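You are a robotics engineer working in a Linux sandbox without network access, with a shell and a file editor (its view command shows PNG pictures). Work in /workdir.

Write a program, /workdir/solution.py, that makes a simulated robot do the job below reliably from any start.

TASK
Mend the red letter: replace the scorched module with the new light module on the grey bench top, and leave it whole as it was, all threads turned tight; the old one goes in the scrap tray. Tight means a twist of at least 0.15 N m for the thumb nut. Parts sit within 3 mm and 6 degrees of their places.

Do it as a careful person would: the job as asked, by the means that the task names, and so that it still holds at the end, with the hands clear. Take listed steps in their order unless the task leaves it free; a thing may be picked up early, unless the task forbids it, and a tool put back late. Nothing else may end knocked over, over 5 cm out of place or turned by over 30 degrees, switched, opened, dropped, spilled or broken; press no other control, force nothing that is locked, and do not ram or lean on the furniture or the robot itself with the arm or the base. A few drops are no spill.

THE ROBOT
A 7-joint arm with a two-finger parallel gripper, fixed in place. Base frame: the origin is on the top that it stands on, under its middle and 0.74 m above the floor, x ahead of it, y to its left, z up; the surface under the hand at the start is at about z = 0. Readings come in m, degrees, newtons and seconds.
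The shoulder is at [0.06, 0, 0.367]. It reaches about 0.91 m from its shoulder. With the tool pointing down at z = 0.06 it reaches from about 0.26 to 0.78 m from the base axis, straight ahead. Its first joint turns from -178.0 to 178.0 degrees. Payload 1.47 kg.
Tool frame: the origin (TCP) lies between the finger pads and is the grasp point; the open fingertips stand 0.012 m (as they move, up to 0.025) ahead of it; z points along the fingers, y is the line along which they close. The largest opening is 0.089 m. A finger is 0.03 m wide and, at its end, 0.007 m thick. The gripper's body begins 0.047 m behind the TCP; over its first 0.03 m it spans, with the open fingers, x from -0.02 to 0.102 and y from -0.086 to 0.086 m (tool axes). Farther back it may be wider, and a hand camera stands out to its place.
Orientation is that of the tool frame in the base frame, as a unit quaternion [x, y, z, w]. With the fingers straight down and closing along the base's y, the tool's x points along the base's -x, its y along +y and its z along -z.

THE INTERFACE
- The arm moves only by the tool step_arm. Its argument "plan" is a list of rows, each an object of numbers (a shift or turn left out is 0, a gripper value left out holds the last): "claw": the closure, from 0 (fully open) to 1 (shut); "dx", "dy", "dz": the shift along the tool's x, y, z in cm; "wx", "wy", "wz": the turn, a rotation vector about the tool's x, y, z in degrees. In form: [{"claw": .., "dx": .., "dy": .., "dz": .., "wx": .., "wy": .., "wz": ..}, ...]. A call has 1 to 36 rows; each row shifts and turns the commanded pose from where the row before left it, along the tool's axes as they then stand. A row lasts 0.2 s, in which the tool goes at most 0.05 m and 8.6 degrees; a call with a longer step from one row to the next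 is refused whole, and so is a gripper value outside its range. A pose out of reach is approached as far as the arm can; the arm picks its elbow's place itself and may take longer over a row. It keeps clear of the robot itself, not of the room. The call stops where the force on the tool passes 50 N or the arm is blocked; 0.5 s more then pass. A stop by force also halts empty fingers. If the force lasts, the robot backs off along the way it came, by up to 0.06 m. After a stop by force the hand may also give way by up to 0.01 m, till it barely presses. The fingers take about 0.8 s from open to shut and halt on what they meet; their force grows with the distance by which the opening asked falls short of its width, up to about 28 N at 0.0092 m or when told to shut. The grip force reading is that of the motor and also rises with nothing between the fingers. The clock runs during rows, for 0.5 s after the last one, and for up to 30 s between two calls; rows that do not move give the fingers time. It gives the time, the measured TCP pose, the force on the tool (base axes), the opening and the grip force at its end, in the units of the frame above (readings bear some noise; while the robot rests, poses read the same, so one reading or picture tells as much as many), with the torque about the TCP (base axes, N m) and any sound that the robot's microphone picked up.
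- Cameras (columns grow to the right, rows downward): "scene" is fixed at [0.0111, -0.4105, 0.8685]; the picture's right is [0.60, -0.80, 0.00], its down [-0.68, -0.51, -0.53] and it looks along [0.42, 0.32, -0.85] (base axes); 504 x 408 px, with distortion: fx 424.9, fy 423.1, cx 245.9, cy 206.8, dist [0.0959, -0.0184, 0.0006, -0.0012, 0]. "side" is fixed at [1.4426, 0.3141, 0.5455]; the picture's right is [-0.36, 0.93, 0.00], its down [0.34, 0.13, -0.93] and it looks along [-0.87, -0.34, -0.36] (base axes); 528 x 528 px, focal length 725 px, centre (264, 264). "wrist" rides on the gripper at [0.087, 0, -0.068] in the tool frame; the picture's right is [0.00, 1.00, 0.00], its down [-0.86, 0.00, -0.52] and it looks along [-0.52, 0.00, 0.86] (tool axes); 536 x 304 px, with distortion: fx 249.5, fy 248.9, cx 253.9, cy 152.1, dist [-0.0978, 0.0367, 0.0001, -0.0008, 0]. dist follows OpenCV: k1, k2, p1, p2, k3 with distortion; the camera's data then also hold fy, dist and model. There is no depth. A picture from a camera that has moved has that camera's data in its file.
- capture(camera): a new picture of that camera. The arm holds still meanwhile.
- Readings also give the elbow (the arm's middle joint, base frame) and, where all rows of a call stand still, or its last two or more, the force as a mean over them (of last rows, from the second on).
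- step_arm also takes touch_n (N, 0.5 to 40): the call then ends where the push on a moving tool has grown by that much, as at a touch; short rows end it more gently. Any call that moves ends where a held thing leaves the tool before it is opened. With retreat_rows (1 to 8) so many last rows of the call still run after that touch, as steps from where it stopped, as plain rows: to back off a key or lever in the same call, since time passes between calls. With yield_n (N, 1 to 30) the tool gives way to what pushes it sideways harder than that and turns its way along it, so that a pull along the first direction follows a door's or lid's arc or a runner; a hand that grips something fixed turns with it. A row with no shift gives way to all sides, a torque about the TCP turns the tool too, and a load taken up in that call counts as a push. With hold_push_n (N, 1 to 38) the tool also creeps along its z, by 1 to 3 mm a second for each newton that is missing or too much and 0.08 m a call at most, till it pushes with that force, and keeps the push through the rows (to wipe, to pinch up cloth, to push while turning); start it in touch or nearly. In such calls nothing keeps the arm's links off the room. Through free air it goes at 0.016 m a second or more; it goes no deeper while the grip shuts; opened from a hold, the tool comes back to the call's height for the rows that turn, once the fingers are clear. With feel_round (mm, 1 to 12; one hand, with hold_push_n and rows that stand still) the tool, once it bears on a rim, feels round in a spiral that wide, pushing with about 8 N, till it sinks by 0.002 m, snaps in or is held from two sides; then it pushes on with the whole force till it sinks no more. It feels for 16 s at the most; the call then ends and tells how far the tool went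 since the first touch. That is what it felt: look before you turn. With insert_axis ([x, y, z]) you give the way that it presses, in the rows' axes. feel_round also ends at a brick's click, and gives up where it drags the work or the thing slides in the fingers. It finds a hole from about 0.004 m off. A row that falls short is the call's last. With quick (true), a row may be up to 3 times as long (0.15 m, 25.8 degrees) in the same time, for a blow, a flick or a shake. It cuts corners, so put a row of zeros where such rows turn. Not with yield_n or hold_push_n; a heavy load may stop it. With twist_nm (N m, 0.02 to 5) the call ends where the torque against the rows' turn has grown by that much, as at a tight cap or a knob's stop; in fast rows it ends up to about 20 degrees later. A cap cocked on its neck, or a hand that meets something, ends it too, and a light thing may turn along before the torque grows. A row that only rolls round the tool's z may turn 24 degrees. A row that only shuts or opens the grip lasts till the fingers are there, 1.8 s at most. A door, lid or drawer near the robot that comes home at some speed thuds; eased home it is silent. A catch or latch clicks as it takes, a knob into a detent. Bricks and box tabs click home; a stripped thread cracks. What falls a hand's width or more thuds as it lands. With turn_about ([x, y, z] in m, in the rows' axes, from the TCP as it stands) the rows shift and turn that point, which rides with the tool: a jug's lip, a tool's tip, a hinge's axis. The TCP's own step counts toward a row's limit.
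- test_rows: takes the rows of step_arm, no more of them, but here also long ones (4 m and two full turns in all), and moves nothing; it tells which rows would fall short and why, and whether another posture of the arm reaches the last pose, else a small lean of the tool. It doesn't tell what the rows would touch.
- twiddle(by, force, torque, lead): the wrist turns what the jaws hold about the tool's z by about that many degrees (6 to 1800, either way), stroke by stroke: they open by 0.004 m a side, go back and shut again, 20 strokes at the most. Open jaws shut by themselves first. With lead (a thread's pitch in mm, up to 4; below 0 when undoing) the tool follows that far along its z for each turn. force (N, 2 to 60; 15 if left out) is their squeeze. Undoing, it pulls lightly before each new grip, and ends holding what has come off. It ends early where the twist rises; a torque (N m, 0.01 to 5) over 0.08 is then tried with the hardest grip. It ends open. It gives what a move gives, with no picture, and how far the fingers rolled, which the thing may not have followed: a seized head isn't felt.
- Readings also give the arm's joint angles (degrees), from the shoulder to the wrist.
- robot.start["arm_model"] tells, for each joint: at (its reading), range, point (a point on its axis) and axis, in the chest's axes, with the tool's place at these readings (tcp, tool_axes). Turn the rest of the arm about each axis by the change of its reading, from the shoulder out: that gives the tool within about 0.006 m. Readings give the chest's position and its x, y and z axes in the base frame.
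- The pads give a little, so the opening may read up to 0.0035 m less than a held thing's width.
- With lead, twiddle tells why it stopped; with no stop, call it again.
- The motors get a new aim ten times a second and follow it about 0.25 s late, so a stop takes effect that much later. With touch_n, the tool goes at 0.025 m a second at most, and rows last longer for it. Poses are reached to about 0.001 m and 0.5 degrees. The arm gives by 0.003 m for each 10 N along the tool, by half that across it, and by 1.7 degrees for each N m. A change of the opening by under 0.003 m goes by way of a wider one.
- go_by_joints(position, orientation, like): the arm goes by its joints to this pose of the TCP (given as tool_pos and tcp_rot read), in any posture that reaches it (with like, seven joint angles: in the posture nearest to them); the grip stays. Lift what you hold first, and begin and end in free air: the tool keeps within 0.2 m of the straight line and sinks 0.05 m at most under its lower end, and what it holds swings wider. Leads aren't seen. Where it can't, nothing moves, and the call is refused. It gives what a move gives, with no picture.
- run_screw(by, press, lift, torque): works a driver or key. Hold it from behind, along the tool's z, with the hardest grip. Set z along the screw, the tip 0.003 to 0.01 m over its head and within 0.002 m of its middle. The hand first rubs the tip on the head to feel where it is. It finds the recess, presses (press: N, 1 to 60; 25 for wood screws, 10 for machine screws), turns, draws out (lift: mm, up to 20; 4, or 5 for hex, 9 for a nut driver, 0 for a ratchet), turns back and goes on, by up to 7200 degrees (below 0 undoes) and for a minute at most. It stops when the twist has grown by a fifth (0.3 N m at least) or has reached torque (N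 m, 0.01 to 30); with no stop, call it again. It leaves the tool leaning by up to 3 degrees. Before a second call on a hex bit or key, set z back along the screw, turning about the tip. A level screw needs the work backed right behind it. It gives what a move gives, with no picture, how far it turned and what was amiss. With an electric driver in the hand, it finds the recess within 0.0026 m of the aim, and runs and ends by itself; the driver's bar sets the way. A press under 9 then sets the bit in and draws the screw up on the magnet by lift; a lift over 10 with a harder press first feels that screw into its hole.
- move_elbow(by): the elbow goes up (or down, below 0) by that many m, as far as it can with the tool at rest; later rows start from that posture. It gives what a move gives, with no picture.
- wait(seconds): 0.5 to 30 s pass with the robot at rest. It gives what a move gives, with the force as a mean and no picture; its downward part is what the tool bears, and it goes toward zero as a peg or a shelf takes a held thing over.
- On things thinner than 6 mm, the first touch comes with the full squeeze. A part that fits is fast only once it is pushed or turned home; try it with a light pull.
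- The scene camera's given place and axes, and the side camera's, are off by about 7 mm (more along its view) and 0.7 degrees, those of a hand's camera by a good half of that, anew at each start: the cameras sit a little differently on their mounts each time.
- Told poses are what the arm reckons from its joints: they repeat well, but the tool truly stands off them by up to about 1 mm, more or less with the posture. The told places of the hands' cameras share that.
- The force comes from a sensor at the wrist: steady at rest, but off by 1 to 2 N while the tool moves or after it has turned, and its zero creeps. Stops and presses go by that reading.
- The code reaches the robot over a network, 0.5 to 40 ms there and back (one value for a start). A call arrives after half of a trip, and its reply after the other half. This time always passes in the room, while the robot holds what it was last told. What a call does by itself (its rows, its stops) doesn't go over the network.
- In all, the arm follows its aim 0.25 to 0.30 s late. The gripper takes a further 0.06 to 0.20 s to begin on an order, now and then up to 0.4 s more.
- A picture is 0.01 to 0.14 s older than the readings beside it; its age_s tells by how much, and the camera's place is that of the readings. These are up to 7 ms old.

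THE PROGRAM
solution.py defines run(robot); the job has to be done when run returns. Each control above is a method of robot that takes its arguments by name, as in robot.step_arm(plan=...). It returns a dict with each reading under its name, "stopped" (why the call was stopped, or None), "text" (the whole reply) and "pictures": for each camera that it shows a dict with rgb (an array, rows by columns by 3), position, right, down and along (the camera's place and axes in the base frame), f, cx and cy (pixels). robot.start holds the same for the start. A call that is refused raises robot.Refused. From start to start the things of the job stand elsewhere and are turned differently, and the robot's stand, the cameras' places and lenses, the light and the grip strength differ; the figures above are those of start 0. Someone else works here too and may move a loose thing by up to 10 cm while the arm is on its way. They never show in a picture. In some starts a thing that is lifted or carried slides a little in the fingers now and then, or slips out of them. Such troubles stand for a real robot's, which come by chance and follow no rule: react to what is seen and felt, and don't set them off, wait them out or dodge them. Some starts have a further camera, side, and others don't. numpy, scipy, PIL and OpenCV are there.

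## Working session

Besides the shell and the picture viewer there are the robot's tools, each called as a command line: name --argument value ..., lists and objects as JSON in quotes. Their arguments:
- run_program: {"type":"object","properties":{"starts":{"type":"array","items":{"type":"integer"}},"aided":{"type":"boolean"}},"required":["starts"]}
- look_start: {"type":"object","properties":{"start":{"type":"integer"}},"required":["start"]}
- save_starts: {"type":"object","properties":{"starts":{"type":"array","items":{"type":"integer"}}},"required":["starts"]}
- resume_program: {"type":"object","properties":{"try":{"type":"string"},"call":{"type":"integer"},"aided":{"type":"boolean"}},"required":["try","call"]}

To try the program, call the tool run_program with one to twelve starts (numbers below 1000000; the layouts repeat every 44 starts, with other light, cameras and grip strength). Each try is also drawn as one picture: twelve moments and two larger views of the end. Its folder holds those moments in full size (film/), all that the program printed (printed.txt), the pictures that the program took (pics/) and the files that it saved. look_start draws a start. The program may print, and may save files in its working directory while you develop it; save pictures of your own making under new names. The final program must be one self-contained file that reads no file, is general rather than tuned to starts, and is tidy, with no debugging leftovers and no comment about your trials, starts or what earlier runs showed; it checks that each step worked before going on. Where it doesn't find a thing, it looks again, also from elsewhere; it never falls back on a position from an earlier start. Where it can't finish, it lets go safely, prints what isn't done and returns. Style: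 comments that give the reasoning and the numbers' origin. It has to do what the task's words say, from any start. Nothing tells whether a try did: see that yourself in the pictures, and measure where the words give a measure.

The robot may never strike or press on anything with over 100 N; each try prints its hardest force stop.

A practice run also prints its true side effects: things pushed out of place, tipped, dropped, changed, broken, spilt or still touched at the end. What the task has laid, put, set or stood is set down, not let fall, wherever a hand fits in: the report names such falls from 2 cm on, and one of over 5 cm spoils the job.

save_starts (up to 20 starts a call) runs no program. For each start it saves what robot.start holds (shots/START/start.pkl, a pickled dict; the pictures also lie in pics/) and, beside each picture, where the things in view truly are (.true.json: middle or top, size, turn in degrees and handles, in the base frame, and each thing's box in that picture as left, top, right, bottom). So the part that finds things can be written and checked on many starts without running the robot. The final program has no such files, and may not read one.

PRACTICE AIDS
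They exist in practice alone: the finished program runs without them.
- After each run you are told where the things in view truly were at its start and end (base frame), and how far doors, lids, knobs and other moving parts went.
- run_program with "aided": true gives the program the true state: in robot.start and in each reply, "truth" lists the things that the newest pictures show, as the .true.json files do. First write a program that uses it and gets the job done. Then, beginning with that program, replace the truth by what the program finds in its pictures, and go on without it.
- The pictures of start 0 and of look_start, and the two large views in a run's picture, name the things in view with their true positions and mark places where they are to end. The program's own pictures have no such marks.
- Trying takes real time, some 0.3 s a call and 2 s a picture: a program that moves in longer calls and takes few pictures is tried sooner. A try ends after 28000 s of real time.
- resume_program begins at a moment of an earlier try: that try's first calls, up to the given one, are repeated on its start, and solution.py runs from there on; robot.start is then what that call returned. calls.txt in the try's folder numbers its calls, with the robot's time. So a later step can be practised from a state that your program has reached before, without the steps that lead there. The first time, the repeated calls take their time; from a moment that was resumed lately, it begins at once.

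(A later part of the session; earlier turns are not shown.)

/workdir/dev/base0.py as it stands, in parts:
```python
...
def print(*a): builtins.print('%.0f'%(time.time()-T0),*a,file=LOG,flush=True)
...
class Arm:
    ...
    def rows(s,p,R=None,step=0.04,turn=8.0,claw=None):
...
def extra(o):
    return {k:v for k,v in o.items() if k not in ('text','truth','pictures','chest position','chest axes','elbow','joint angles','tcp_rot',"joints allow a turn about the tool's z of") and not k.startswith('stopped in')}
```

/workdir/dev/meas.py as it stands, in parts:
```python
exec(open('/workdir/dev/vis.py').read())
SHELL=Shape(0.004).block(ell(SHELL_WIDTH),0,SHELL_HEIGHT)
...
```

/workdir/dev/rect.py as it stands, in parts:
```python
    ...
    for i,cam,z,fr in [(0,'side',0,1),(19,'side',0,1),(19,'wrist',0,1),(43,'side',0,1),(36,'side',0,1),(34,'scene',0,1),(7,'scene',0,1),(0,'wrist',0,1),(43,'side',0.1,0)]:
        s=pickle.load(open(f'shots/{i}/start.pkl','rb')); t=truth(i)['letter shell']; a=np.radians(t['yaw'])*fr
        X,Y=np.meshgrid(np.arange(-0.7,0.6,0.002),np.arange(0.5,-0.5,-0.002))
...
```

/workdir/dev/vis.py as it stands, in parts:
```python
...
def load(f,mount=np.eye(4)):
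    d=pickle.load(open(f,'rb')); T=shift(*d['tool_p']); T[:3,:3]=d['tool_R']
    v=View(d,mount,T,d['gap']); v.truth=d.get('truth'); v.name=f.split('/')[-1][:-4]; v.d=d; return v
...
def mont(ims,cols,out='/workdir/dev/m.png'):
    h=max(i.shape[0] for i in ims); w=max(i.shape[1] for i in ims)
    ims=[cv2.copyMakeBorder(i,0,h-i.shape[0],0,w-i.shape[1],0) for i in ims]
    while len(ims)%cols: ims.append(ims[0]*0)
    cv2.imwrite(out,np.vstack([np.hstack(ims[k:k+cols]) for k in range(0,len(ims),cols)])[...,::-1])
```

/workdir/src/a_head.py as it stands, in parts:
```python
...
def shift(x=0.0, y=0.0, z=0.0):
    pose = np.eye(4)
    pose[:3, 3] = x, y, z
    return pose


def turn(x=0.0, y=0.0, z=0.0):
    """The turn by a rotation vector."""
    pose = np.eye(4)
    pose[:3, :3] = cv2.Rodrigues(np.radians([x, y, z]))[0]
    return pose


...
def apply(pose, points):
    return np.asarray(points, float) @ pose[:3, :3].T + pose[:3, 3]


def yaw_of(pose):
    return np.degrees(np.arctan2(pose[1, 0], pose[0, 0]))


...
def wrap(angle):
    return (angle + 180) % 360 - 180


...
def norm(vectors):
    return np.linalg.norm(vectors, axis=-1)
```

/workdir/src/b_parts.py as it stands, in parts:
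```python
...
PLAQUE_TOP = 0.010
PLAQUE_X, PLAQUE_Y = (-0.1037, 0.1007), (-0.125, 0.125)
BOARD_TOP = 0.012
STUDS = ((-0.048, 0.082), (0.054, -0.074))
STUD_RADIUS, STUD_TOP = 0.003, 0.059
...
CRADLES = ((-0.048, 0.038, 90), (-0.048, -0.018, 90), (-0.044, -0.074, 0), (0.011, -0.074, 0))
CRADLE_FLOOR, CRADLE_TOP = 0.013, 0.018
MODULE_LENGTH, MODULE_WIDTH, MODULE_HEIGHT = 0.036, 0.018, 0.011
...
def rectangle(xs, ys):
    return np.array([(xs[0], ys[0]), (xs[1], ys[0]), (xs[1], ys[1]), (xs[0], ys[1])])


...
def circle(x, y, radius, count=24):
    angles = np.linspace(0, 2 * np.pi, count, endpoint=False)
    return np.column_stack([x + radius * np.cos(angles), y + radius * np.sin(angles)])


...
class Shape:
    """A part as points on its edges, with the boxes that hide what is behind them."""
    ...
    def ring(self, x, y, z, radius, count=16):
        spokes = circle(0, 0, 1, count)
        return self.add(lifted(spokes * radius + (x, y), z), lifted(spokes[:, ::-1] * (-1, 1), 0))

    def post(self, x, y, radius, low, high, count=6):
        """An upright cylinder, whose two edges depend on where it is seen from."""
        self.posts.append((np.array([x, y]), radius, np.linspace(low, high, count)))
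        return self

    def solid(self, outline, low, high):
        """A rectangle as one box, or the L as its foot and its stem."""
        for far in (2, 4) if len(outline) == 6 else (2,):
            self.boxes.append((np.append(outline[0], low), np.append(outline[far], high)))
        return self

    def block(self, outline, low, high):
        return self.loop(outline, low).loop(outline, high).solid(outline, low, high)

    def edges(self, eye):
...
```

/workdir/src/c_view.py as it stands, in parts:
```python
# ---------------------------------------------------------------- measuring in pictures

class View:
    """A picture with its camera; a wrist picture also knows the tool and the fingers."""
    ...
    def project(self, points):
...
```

View /workdir/dev/m.png

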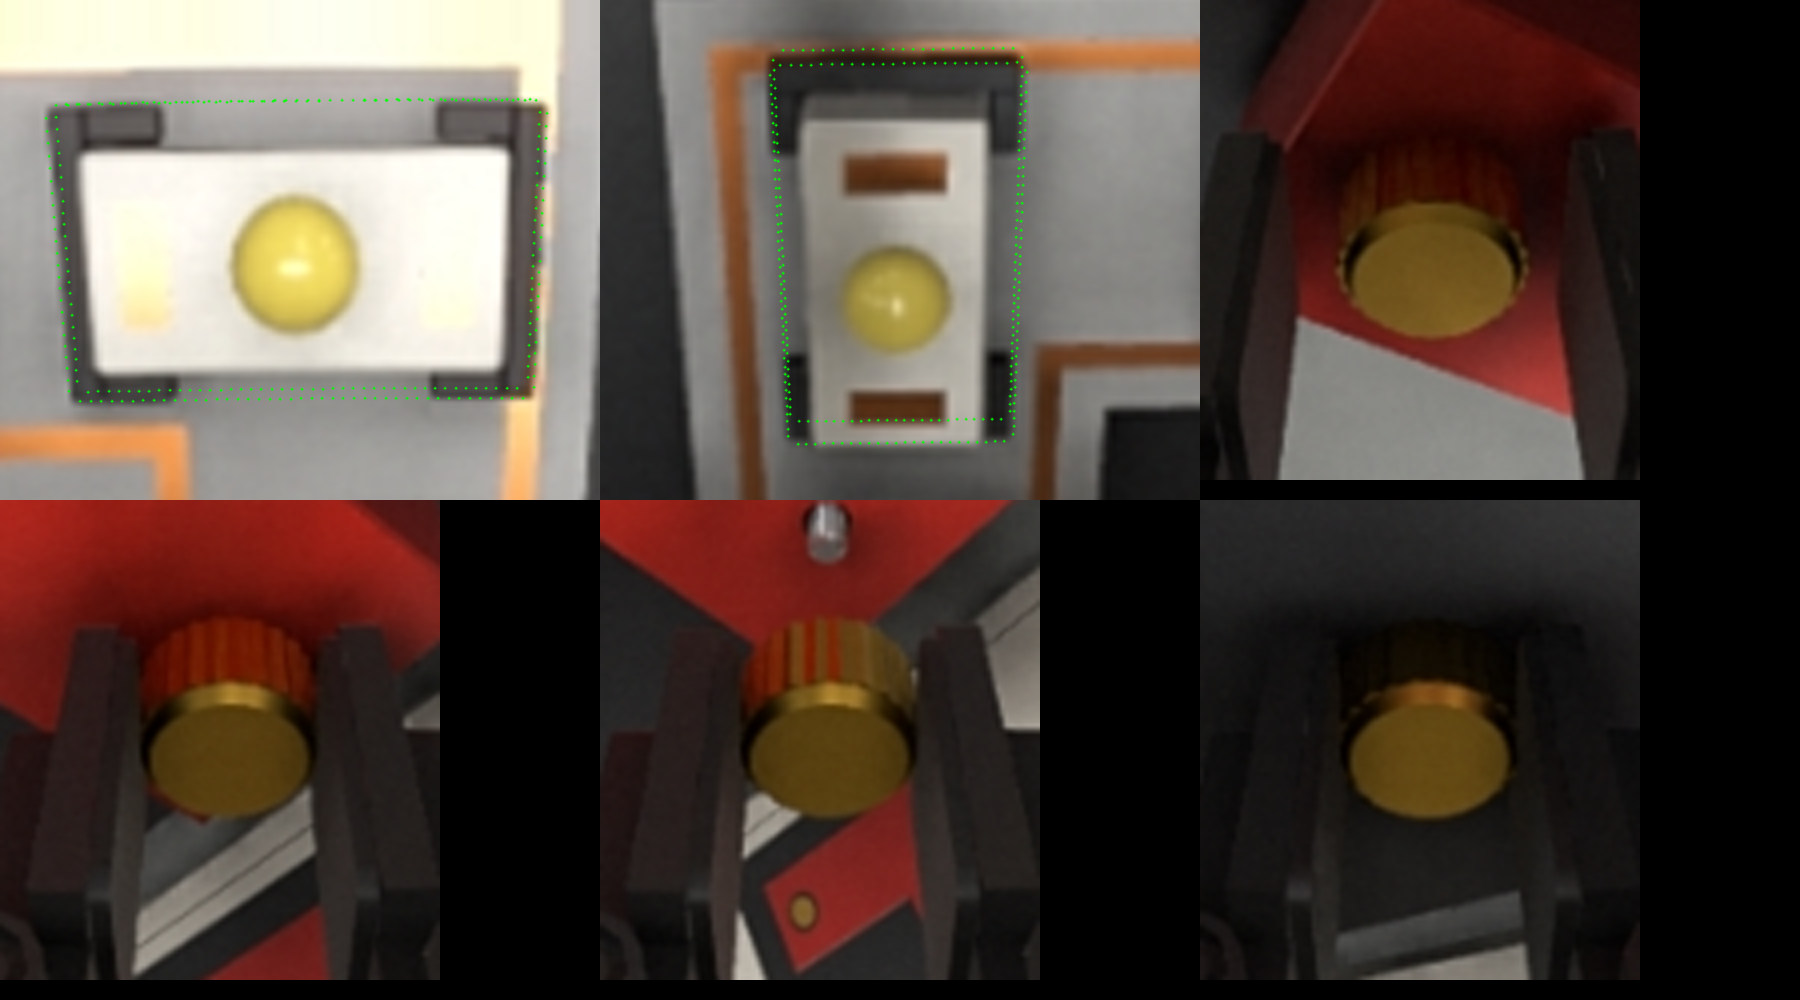

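```bash
cd /workdir; python3 - <<'E'
s=open('src/b_parts.py').read()
s=s.replace("(-0.1037, 0.1007)","(-0.1038, 0.1004)").replace("BOARD_TOP = 0.012\n","BOARD_WIDTH, BOARD_TOP = 0.048, 0.013\n")
s=s.replace("STUDS = ((-0.048, 0.082), (0.054, -0.074))","STUDS = ((-0.048, 0.0824), (0.054, -0.074))")
s=s.replace("CRADLE_FLOOR, CRADLE_TOP = 0.013, 0.018","CRADLE_LENGTH, CRADLE_WIDTH, CRADLE_TOP = 0.0432, 0.025, 0.017")
open('src/b_parts.py','w').write(s)
E
cat > src/e_body.py <<'E'
# ---------------------------------------------------------------- the arm's geometry

SHOULDER = np.array([0.06, 0.0, 0.367])
# The robot's own stand, measured in pictures: the plate under the arm, and the mast on it.
STAND = Shape(1).solid(rectangle((-0.14, 0.14), (-0.135, 0.215)), 0.06, 0.10)
MAST, MAST_RADIUS = np.array([-0.02, 0.17]), 0.03
PEDESTAL_RADIUS, COLUMN_RADIUS = 0.115, 0.06
# The hand as balls: x, y, z in the tool's frame, and radius.
HAND_BALLS = np.array([
    (0, 0.028, -0.010, 0.018), (0, -0.028, -0.010, 0.018),     # fingers
    (0, 0.048, -0.055, 0.020), (0, -0.048, -0.055, 0.020),     # knuckles
    (0, 0.020, -0.100, 0.038), (0, -0.020, -0.100, 0.038),     # housing
    (0, 0, -0.170, 0.042), (0, 0, -0.245, 0.045),              # flange and wrist
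    (0.095, 0, -0.080, 0.027), (-0.050, 0, -0.100, 0.027)])    # camera, and the box opposite


def bearing(point):
    """Distance and direction of a point from the arm's first axis."""
    x, y = point[:2] - SHOULDER[:2]
    return np.hypot(x, y), np.degrees(np.arctan2(y, x))


def stand_distance(points):
    """How far points are from the robot's fixed parts."""
    low, high = STAND.boxes[0]
    plate = norm(np.maximum(np.maximum(low - points, points - high), 0))
    ground, z = points[..., :2], points[..., 2]
    pedestal = np.maximum(norm(ground) - PEDESTAL_RADIUS, z - low[2])
    # The column widens by 0.03 into the shoulder's housing.
    column = (np.hypot(norm(ground - SHOULDER[:2]), np.maximum(z - SHOULDER[2], 0))
              - COLUMN_RADIUS - np.interp(z, (0.25, 0.33), (0, 0.03)))
    return np.minimum.reduce([plate, np.where(z < low[2], pedestal, 1), column, norm(ground - MAST) - MAST_RADIUS])


def crowding(margin, wanted):
    """A cost that is 0 with the wanted margin and 10 with none left."""
    return 10 * np.maximum(1 - margin / wanted, 0) ** 2


class Body:
    """Kinematics for many postures at once, from the model that the robot gives."""

    def __init__(self, start):
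        model = start["arm_model"]
        chest = shift(*start["chest position"])
        chest[:3, :3] = np.transpose(start["chest axes"])
        self.zero, self.limits = np.array(model["at"]), np.array(model["range"])
        self.points = apply(chest, model["point"])
        self.axes = np.array(model["axis"]) @ chest[:3, :3].T
        self.axes /= norm(self.axes)[:, None]
        tool = shift(*model["tcp"])
        tool[:3, :3] = Rotation.from_matrix(np.transpose(model["tool_axes"])).as_matrix()
        self.tool = chest @ tool

    def forward(self, joints):
        """The tool's poses, and each joint's point and axis."""
        frames = np.tile(np.eye(4), (len(joints), 1, 1))
        points, axes = [], []
        for point, axis, angle in zip(self.points, self.axes, np.radians(joints - self.zero).T):
            points.append(frames[:, :3, :3] @ point + frames[:, :3, 3])
            axes.append(frames[:, :3, :3] @ axis)
            twist = np.zeros((4, 4))
            twist[:3, :3], twist[:3, 3] = np.cross(np.eye(3), axis), np.cross(point, axis)
            angle = angle[:, None, None]
            frames = frames @ (np.eye(4) + np.sin(angle) * twist + (1 - np.cos(angle)) * (twist @ twist))
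        return frames @ self.tool, np.stack(points, 1), np.stack(axes, 1)

    def follow(self, joints, goals, rounds):
        """Bring each posture to its goal by the least joint motion, as the arm does in rows."""
        for _ in range(rounds):
            tools, points, axes = self.forward(joints)
            turns = Rotation.from_matrix(goals[:, :3, :3] @ tools[:, :3, :3].transpose(0, 2, 1)).as_rotvec()
            error = np.hstack([goals[:, :3, 3] - tools[:, :3, 3], 0.3 * turns])
            columns = np.concatenate([np.cross(axes, tools[:, None, :3, 3] - points), 0.3 * axes], -1)
            square = columns.transpose(0, 2, 1) @ columns + 2e-5 * np.eye(6)
            step = np.degrees(columns @ np.linalg.solve(square, error[..., None]))[..., 0]
            joints = joints + step / np.maximum(1, np.abs(step).max(1, keepdims=True) / 30)
        return joints, norm(error)

    def postures(self, goals):
        """For each goal a spread of postures, with the elbow swung and the forearm rolled.

        Close to the stand only a rolled forearm reaches, as it sets the wrist beside the tool.
        """
        seeds = []
        for goal in goals:
            direction = bearing(goal[:3, 3])[1]
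            for swing, roll in ((0, 0), (25, 15), (50, 40), (20, 60), (40, 85), (10, 100), (25, 125), (5, 150),
                                (10, -40), (10, -80), (10, -120)):
                for side in (-1, 1):
                    last = wrap(direction - yaw_of(goal) - side * roll)
                    seeds.append((direction - side * swing, 5, side * swing, 150, side * roll, 25, last))
        each = len(seeds) // len(goals)
        joints, _ = self.follow(np.array(seeds, float), np.repeat(goals, each, axis=0), 14)
        joints[:, 6] = wrap(joints[:, 6])
        return joints.reshape(len(goals), each, 7)

    def balls(self, joints):
        tools, points, axes = self.forward(joints)
        hand = np.einsum("nij,kj->nki", tools[:, :3, :3], HAND_BALLS[:, :3]) + tools[:, None, :3, 3]
        forearm = points[:, None, 4] - np.array([0, 0.08, 0.16, 0.24])[:, None] * axes[:, None, 4]
        return np.concatenate([hand, forearm, points[:, None, 3]], 1), np.append(HAND_BALLS[:, 3], [0.055] * 5)

    def strain(self, joints, room):
        """How near each posture comes to a joint's end, to the stand or to things in the room."""
        middles, radii = self.balls(joints)
        spare = np.minimum(joints - self.limits[:, 0], self.limits[:, 1] - joints).min(1)
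        elbow = middles[:, -1]
        # Walls may stand unseen behind the robot, so the elbow shouldn't stick out backwards.
        ahead = middles[:, 0, :2] - SHOULDER[:2]
        back = -np.sum((elbow[:, :2] - SHOULDER[:2]) * ahead, 1) / norm(ahead)
        return (crowding(spare, 12) + crowding((stand_distance(middles) - radii).min(1) + 0.01, 0.04)
                + crowding((room(middles) - radii).min(1), 0.02) + crowding(0.25 - back, 0.08)
                + crowding(elbow[:, 2] - 0.3, 0.22))

    def trace(self, joints, paths, room):
        """Follow a path from each posture: the worst strain on the way, and the last postures."""
        worst = np.zeros(len(joints))
        joints = joints.copy()
        for k in range(max(len(path) for path in paths)):
            alive = [i for i, path in enumerate(paths) if k < len(path) and worst[i] < 100]
            if alive:
                joints[alive], error = self.follow(joints[alive], np.array([paths[i][k] for i in alive]), 4)
                worst[alive] = np.maximum(worst[alive], self.strain(joints[alive], room) + 100 * (error > 0.002))
        return worst, joints


E
cat > dev/balls.py <<'E'
exec(open('/workdir/dev/vis.py').read())
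ims=[]
for i,cam in ((0,'side'),(24,'scene'),(7,'scene'),(34,'scene'),(33,'scene'),(8,'side')):
    s=pickle.load(open(f'shots/{i}/start.pkl','rb')); b=Body(s); v=View(s['pictures'][cam])
    m,r=b.balls(np.array([s['joint angles']])); im=cv2.resize(v.rgb.astype(np.uint8),None,fx=1.25,fy=1.25)
    for p,rr in zip(m[0],r):
        cv2.circle(im,tuple((v.project(p)*1.25).astype(int)),int(1.25*rr*v.focal[0]/((p-v.eye)@v.pose[:3,2])),(0,255,0),1)
    lo,hi=STAND.boxes[0]; sh=Shape(0.01).block(rectangle((lo[0],hi[0]),(lo[1],hi[1])),lo[2],hi[2]).ring(0,0,0,PEDESTAL_RADIUS,60).post(*MAST,MAST_RADIUS,0.1,0.6,40).post(0.06,0,COLUMN_RADIUS,0.1,0.37,20)
    for p in v.project(sh.edges(v.eye)[0]): cv2.circle(im,tuple((p*1.25).astype(int)),1,(255,255,0),-1)
    ims.append(im)
mont(ims,3)
q=np.array([[-26.9,7.3,2.9,149.4,-0.8,23.3,-23.2]]); T=b.forward(q)[0][0]
for k in range(6):
    T=T@turn(z=24); q,e=b.follow(q,T[None],4)
    if k%2: print(q)
E
python3 dev/balls.py
```

```text
[[-21.66   7.29  -2.08 149.41   0.8   23.3   23.63]]
[[-16.42   7.34  -7.05 149.41   2.4   23.31  70.47]]
[[-11.09   7.46 -12.1  149.39   4.07  23.35 117.26]]
```

View /workdir/dev/m.png

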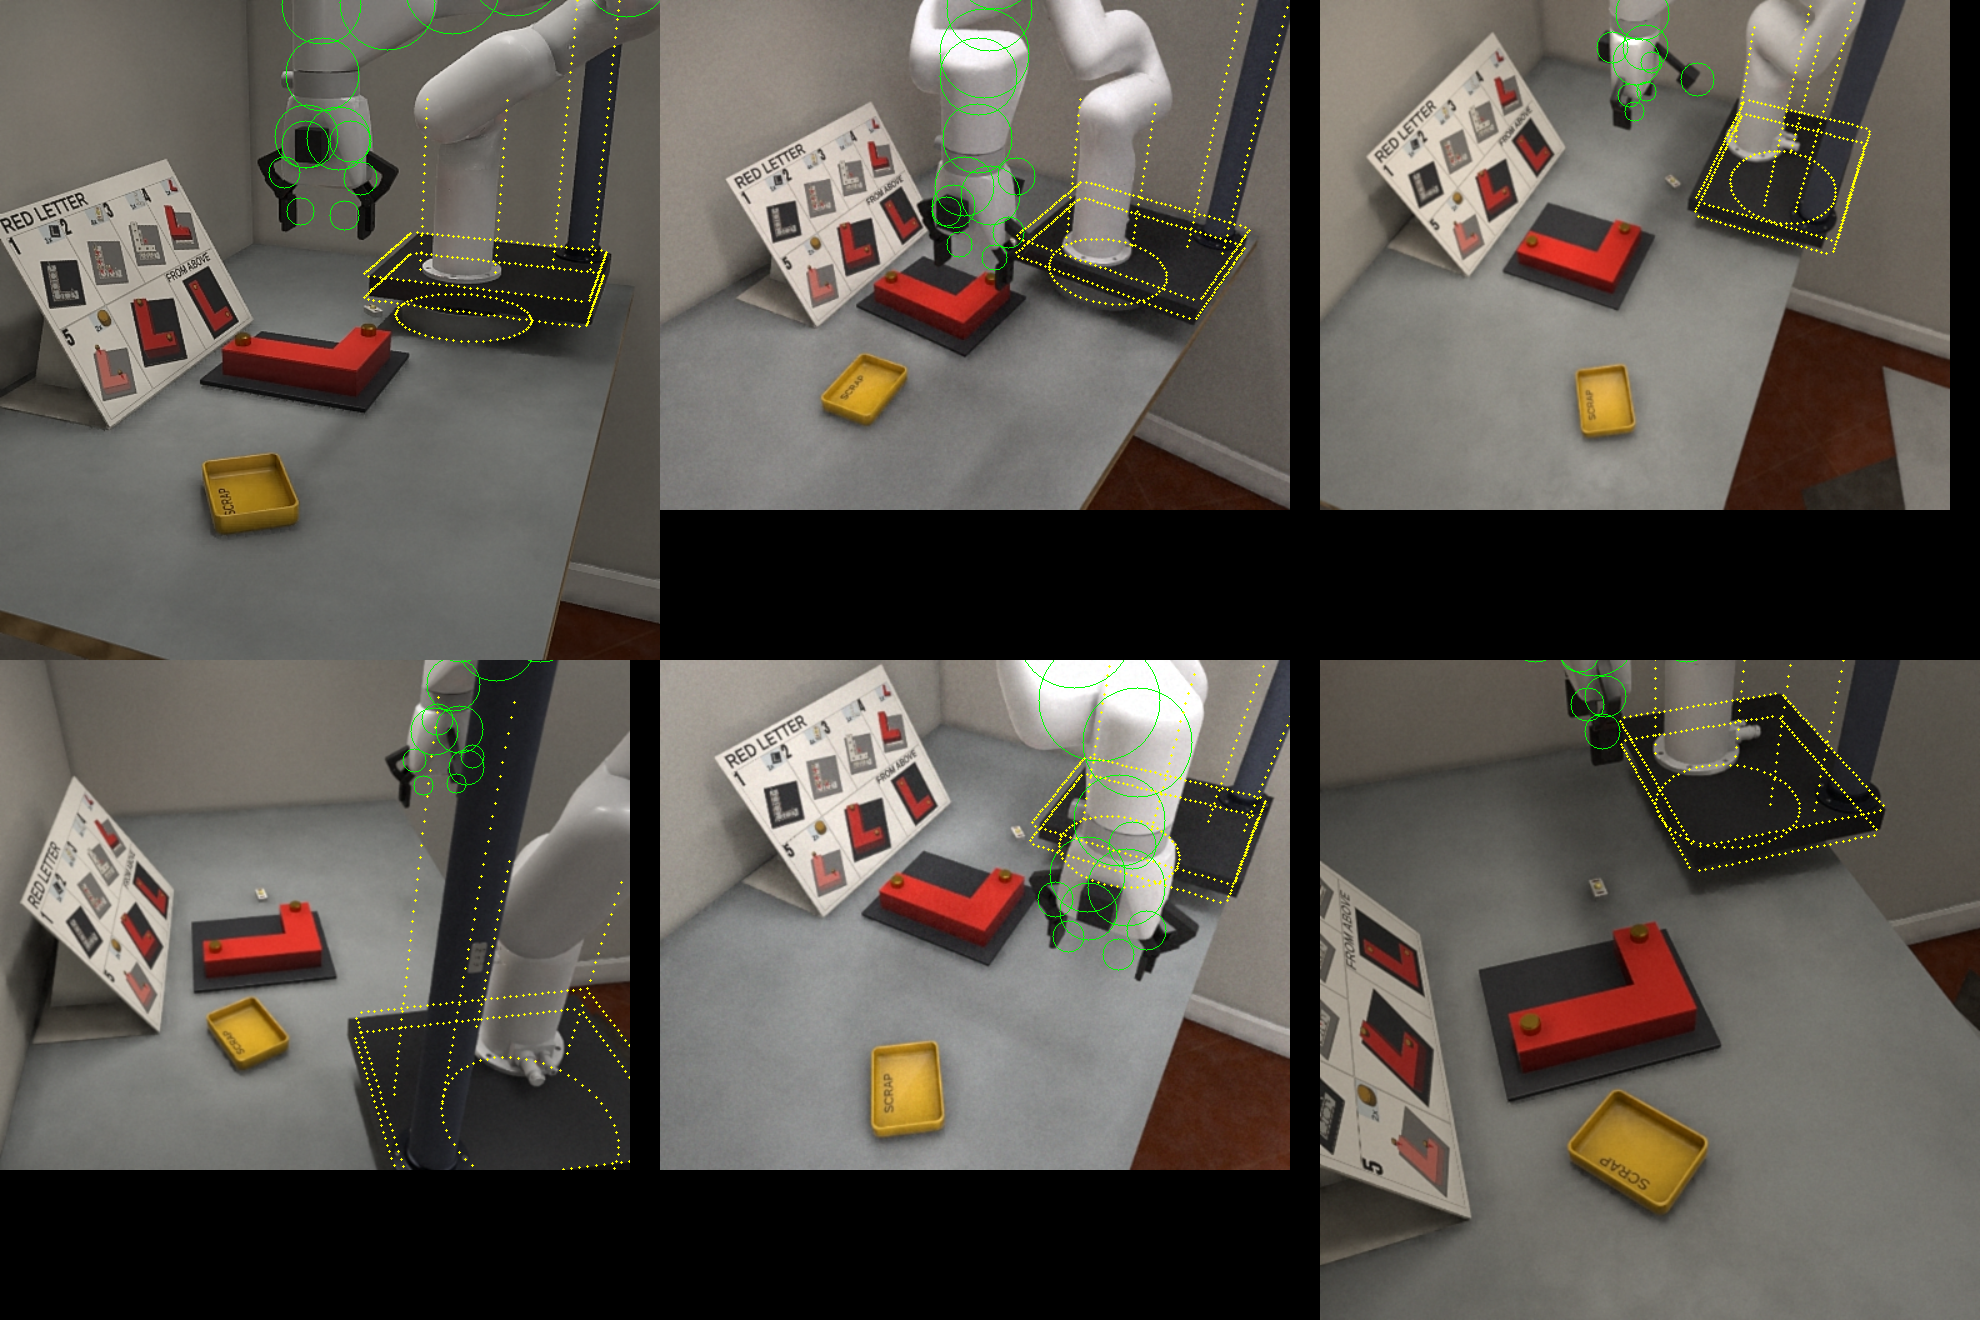

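```bash
cd /workdir && ls -la . src dev runs && cat src/a_head.py src/b_parts.py
```

```text
.:
total 44
drwxr-xr-x  8 agent agent 4096 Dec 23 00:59 .
drwxr-xr-x 22 root  root  4096 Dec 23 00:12 ..
drwxr-xr-x  2 agent agent 4096 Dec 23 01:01 dev
drwxr-xr-x  2 agent agent 4096 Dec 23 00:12 pics
drwxr-xr-x 10 agent agent 4096 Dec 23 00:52 runs
drwxr-xr-x 46 agent agent 4096 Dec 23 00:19 shots
-rw-r--r--  1 agent agent 8200 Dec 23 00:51 solution.py
drwxr-xr-x  2 agent agent 4096 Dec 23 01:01 src
drwxr-xr-x  3 agent agent 4096 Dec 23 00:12 start0

dev:
total 13692
drwxr-xr-x 2 agent agent    4096 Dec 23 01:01 .
drwxr-xr-x 8 agent agent    4096 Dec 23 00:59 ..
-rw-r--r-- 1 agent agent     987 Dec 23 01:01 balls.py
-rw-r--r-- 1 agent agent    4722 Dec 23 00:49 base0.py
-rw-r--r-- 1 agent agent     360 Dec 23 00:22 k.py
-rw-r--r-- 1 agent agent     843 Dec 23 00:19 list.py
-rw-r--r-- 1 agent agent   26761 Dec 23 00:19 list.txt
-rw-r--r-- 1 agent agent     697 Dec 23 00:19 list2.py
-rw-r--r-- 1 agent agent 2758887 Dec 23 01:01 m.png
-rw-r--r-- 1 agent agent 3568581 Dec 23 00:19 m0.png
-rw-r--r-- 1 agent agent 3421189 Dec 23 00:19 m1.png
-rw-r--r-- 1 agent agent 1746560 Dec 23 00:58 m2.png
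-rw-r--r-- 1 agent agent 2405000 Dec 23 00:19 m3.png
-rw-r--r-- 1 agent agent    4160 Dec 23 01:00 meas.py
-rw-r--r-- 1 agent agent     429 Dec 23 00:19 mont.py
-rw-r--r-- 1 agent agent    1437 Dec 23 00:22 rect.py
-rw-r--r-- 1 agent agent    1188 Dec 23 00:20 t1.py
-rw-r--r-- 1 agent agent     910 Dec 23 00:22 t2.py
-rw-r--r-- 1 agent agent    1308 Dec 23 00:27 t3.py
-rw-r--r-- 1 agent agent    1246 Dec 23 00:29 t4.py
-rw-r--r-- 1 agent agent    3478 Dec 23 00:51 t5.py
-rw-r--r-- 1 agent agent     735 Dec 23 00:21 view.py
-rw-r--r-- 1 agent agent    1649 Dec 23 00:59 vis.py

runs:
total 40
drwxr-xr-x 10 agent agent 4096 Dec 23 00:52 .
drwxr-xr-x  8 agent agent 4096 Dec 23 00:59 ..
drwxr-xr-x  4 agent agent 4096 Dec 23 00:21 004_start0
drwxr-xr-x  4 agent agent 4096 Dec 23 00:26 005_start18
drwxr-xr-x  4 agent agent 4096 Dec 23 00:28 006_start18
drwxr-xr-x  4 agent agent 4096 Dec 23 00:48 007_start18
drwxr-xr-x  4 agent agent 4096 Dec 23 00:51 008_start14
drwxr-xr-x  4 agent agent 4096 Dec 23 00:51 008_start18
drwxr-xr-x  4 agent agent 4096 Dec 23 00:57 009_start14
drwxr-xr-x  4 agent agent 4096 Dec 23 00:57 009_start18

src:
total 36
drwxr-xr-x 2 agent agent 4096 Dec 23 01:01 .
drwxr-xr-x 8 agent agent 4096 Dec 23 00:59 ..
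-rw-r--r-- 1 agent agent 2228 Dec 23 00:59 a_head.py
-rw-r--r-- 1 agent agent 5351 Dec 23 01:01 b_parts.py
-rw-r--r-- 1 agent agent 7650 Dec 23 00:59 c_view.py
-rw-r--r-- 1 agent agent 6853 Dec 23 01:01 e_body.py
"""Mend the red letter.

The leaflet gives the stack, from the bottom: plaque with two studs, four light
modules in cradles, reflector plate, red shell, two thumb nuts. The program
takes it down to the modules, swaps the scorched one and builds it up again.

Lengths are in m, angles in degrees. A pose is a 4 x 4 matrix in the base frame.
"""
import cv2
import numpy as np
from scipy.spatial.transform import Rotation


class Trouble(Exception):
    """A step that can't be finished."""


class Lost(Trouble):
    """The thing that was held has left the fingers."""


class OutOfReach(Trouble):
    """The arm can't make the move that was asked."""


# ---------------------------------------------------------------- poses

def shift(x=0.0, y=0.0, z=0.0):
    pose = np.eye(4)
    pose[:3, 3] = x, y, z
    return pose


def turn(x=0.0, y=0.0, z=0.0):
    """The turn by a rotation vector."""
    pose = np.eye(4)
    pose[:3, :3] = cv2.Rodrigues(np.radians([x, y, z]))[0]
    return pose


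def flat(x, y, z, yaw):
    """The pose of a thing that lies level."""
    return shift(x, y, z) @ turn(z=yaw)


def down(x, y, z, yaw):
    """The tool with its fingers down and its camera (tool x) towards yaw."""
    return flat(x, y, z, yaw) @ np.diag([1.0, -1.0, -1.0, 1.0])


def raised(pose, by):
    return shift(z=by) @ pose


def at_height(pose, z):
    return raised(pose, z - pose[2, 3])


def inv(pose):
    return np.linalg.inv(pose)


def apply(pose, points):
    return np.asarray(points, float) @ pose[:3, :3].T + pose[:3, 3]


def yaw_of(pose):
    return np.degrees(np.arctan2(pose[1, 0], pose[0, 0]))


def tilt_of(pose):
    return np.degrees(np.arccos(np.clip(pose[2, 2], -1, 1)))


def wrap(angle):
    return (angle + 180) % 360 - 180


def change(a, b):
    """The shift and the rotation vector, in base axes, that lead from a to b."""
    return b[:3, 3] - a[:3, 3], Rotation.from_matrix(b[:3, :3] @ a[:3, :3].T).as_rotvec(degrees=True)


def changed(pose, step, rotation=(0, 0, 0)):
    """The pose shifted, and turned about its own origin, in base axes."""
    new = turn(*rotation) @ pose
    new[:3, 3] = pose[:3, 3] + step
    return new


def norm(vectors):
    return np.linalg.norm(vectors, axis=-1)


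# ---------------------------------------------------------------- the parts
# Sizes are measured on the parts. The letter's frame has its origin on the bench
# under the middle of the shell, x along the foot of the L and y up its stem.
# Each loose part has its origin in the middle of its underside.

PLAQUE_TOP = 0.010
PLAQUE_X, PLAQUE_Y = (-0.1038, 0.1004), (-0.125, 0.125)
BOARD_WIDTH, BOARD_TOP = 0.048, 0.013
STUDS = ((-0.048, 0.0824), (0.054, -0.074))
STUD_RADIUS, STUD_TOP = 0.003, 0.059
# Cradles: x, y and the direction of the long side.
CRADLES = ((-0.048, 0.038, 90), (-0.048, -0.018, 90), (-0.044, -0.074, 0), (0.011, -0.074, 0))
CRADLE_LENGTH, CRADLE_WIDTH, CRADLE_TOP = 0.0432, 0.025, 0.017
MODULE_LENGTH, MODULE_WIDTH, MODULE_HEIGHT = 0.036, 0.018, 0.011
PLATE_SEAT, PLATE_WIDTH, PLATE_HEIGHT = 0.024, 0.044, 0.004
SHELL_WIDTH, SHELL_HEIGHT = 0.056, 0.040
SHELL_TOP = PLAQUE_TOP + SHELL_HEIGHT
NUT_WIDTH, NUT_HEIGHT = 0.023, 0.014
TRAY_LENGTH, TRAY_WIDTH, TRAY_HEIGHT, TRAY_FLOOR = 0.120, 0.090, 0.025, 0.004


def ell(width):
    """The outline of the L with strokes of this width; their middle lines meet at (x, y)."""
    x, y, h = -0.048, -0.074, width / 2
    return np.array([(x - h, y - h), (h - x, y - h), (h - x, y + h),
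                     (x + h, y + h), (x + h, h - y), (x - h, h - y)])


def rectangle(xs, ys):
    return np.array([(xs[0], ys[0]), (xs[1], ys[0]), (xs[1], ys[1]), (xs[0], ys[1])])


def oblong(length, width):
    return rectangle((-length / 2, length / 2), (-width / 2, width / 2))


def circle(x, y, radius, count=24):
    angles = np.linspace(0, 2 * np.pi, count, endpoint=False)
    return np.column_stack([x + radius * np.cos(angles), y + radius * np.sin(angles)])


def lifted(outline, z):
    return np.column_stack([outline, np.full(len(outline), z)])


class Shape:
    """A part as points on its edges, with the boxes that hide what is behind them."""

    def __init__(self, spacing):
        self.spacing = spacing
        self.points, self.tangents = np.zeros((0, 3)), np.zeros((0, 3))
        self.boxes, self.posts = [], []

    def add(self, points, tangents):
        self.points = np.vstack([self.points, points])
        self.tangents = np.vstack([self.tangents, np.broadcast_to(tangents, points.shape)])
        return self

    def line(self, a, b):
        length = norm(b - a)
        count = max(1, int(length / self.spacing))
        return self.add(a + np.outer((np.arange(count) + 1) / (count + 1), b - a), (b - a) / length)

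    def loop(self, outline, z):
        corners = lifted(outline, z)
        for a, b in zip(corners, np.roll(corners, -1, axis=0)):
            self.line(a, b)
        return self

    def ring(self, x, y, z, radius, count=16):
        spokes = circle(0, 0, 1, count)
        return self.add(lifted(spokes * radius + (x, y), z), lifted(spokes[:, ::-1] * (-1, 1), 0))

    def post(self, x, y, radius, low, high, count=6):
        """An upright cylinder, whose two edges depend on where it is seen from."""
        self.posts.append((np.array([x, y]), radius, np.linspace(low, high, count)))
        return self

    def solid(self, outline, low, high):
        """A rectangle as one box, or the L as its foot and its stem."""
        for far in (2, 4) if len(outline) == 6 else (2,):
            self.boxes.append((np.append(outline[0], low), np.append(outline[far], high)))
        return self

    def block(self, outline, low, high):
        return self.loop(outline, low).loop(outline, high).solid(outline, low, high)

    def edges(self, eye):
        points, tangents = [self.points], [self.tangents]
        for middle, radius, heights in self.posts:
            away = eye[:2] - middle
            half = np.arccos(min(1.0, radius / norm(away)))
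            for angle in np.arctan2(away[1], away[0]) + np.array([-half, half]):
                foot = middle + radius * np.array([np.cos(angle), np.sin(angle)])
                points.append([(*foot, z) for z in heights])
                tangents.append([(0, 0, 1)] * len(heights))
        return np.vstack(points), np.vstack(tangents)

    def hides(self, pose, eye, points, grow):
        """Which points can't be seen from the eye, with the boxes grown by that much."""
        back = inv(pose)
        eye, points = apply(back, eye), apply(back, points)
        rays = points - eye + 1e-12
        hidden = np.zeros(points.shape[:-1], bool)
        for low, high in self.boxes:
            a, b = (low - grow - eye) / rays, (high + grow - eye) / rays
            enter, leave = np.minimum(a, b).max(-1), np.maximum(a, b).min(-1)
            hidden |= (enter < leave) & (enter < 1) & (leave > 0)
        return hidden


def tip_reach(gap):
    """How far the fingertips stand ahead of the TCP.

    They ride on links 0.055 long, which gives the stated 0.012 when open and 0.025 at most.
    """
    return np.sqrt(0.055 ** 2 - (gap / 2 - 0.009) ** 2) - 0.030


def finger_shape(gap):
    """The fingers and their knuckles in the tool's frame, as they block the wrist camera."""
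    shape, tip = Shape(1), tip_reach(gap)
    for thick, short in ((0.009, 0), (0.014, 0.018), (0.035, 0.038)):
        for side in (-1, 1):
            across = sorted((side * gap / 2, side * (gap / 2 + thick)))
            shape.solid(rectangle((-0.015, 0.015), across), -0.06, tip - short)
    return shape
```

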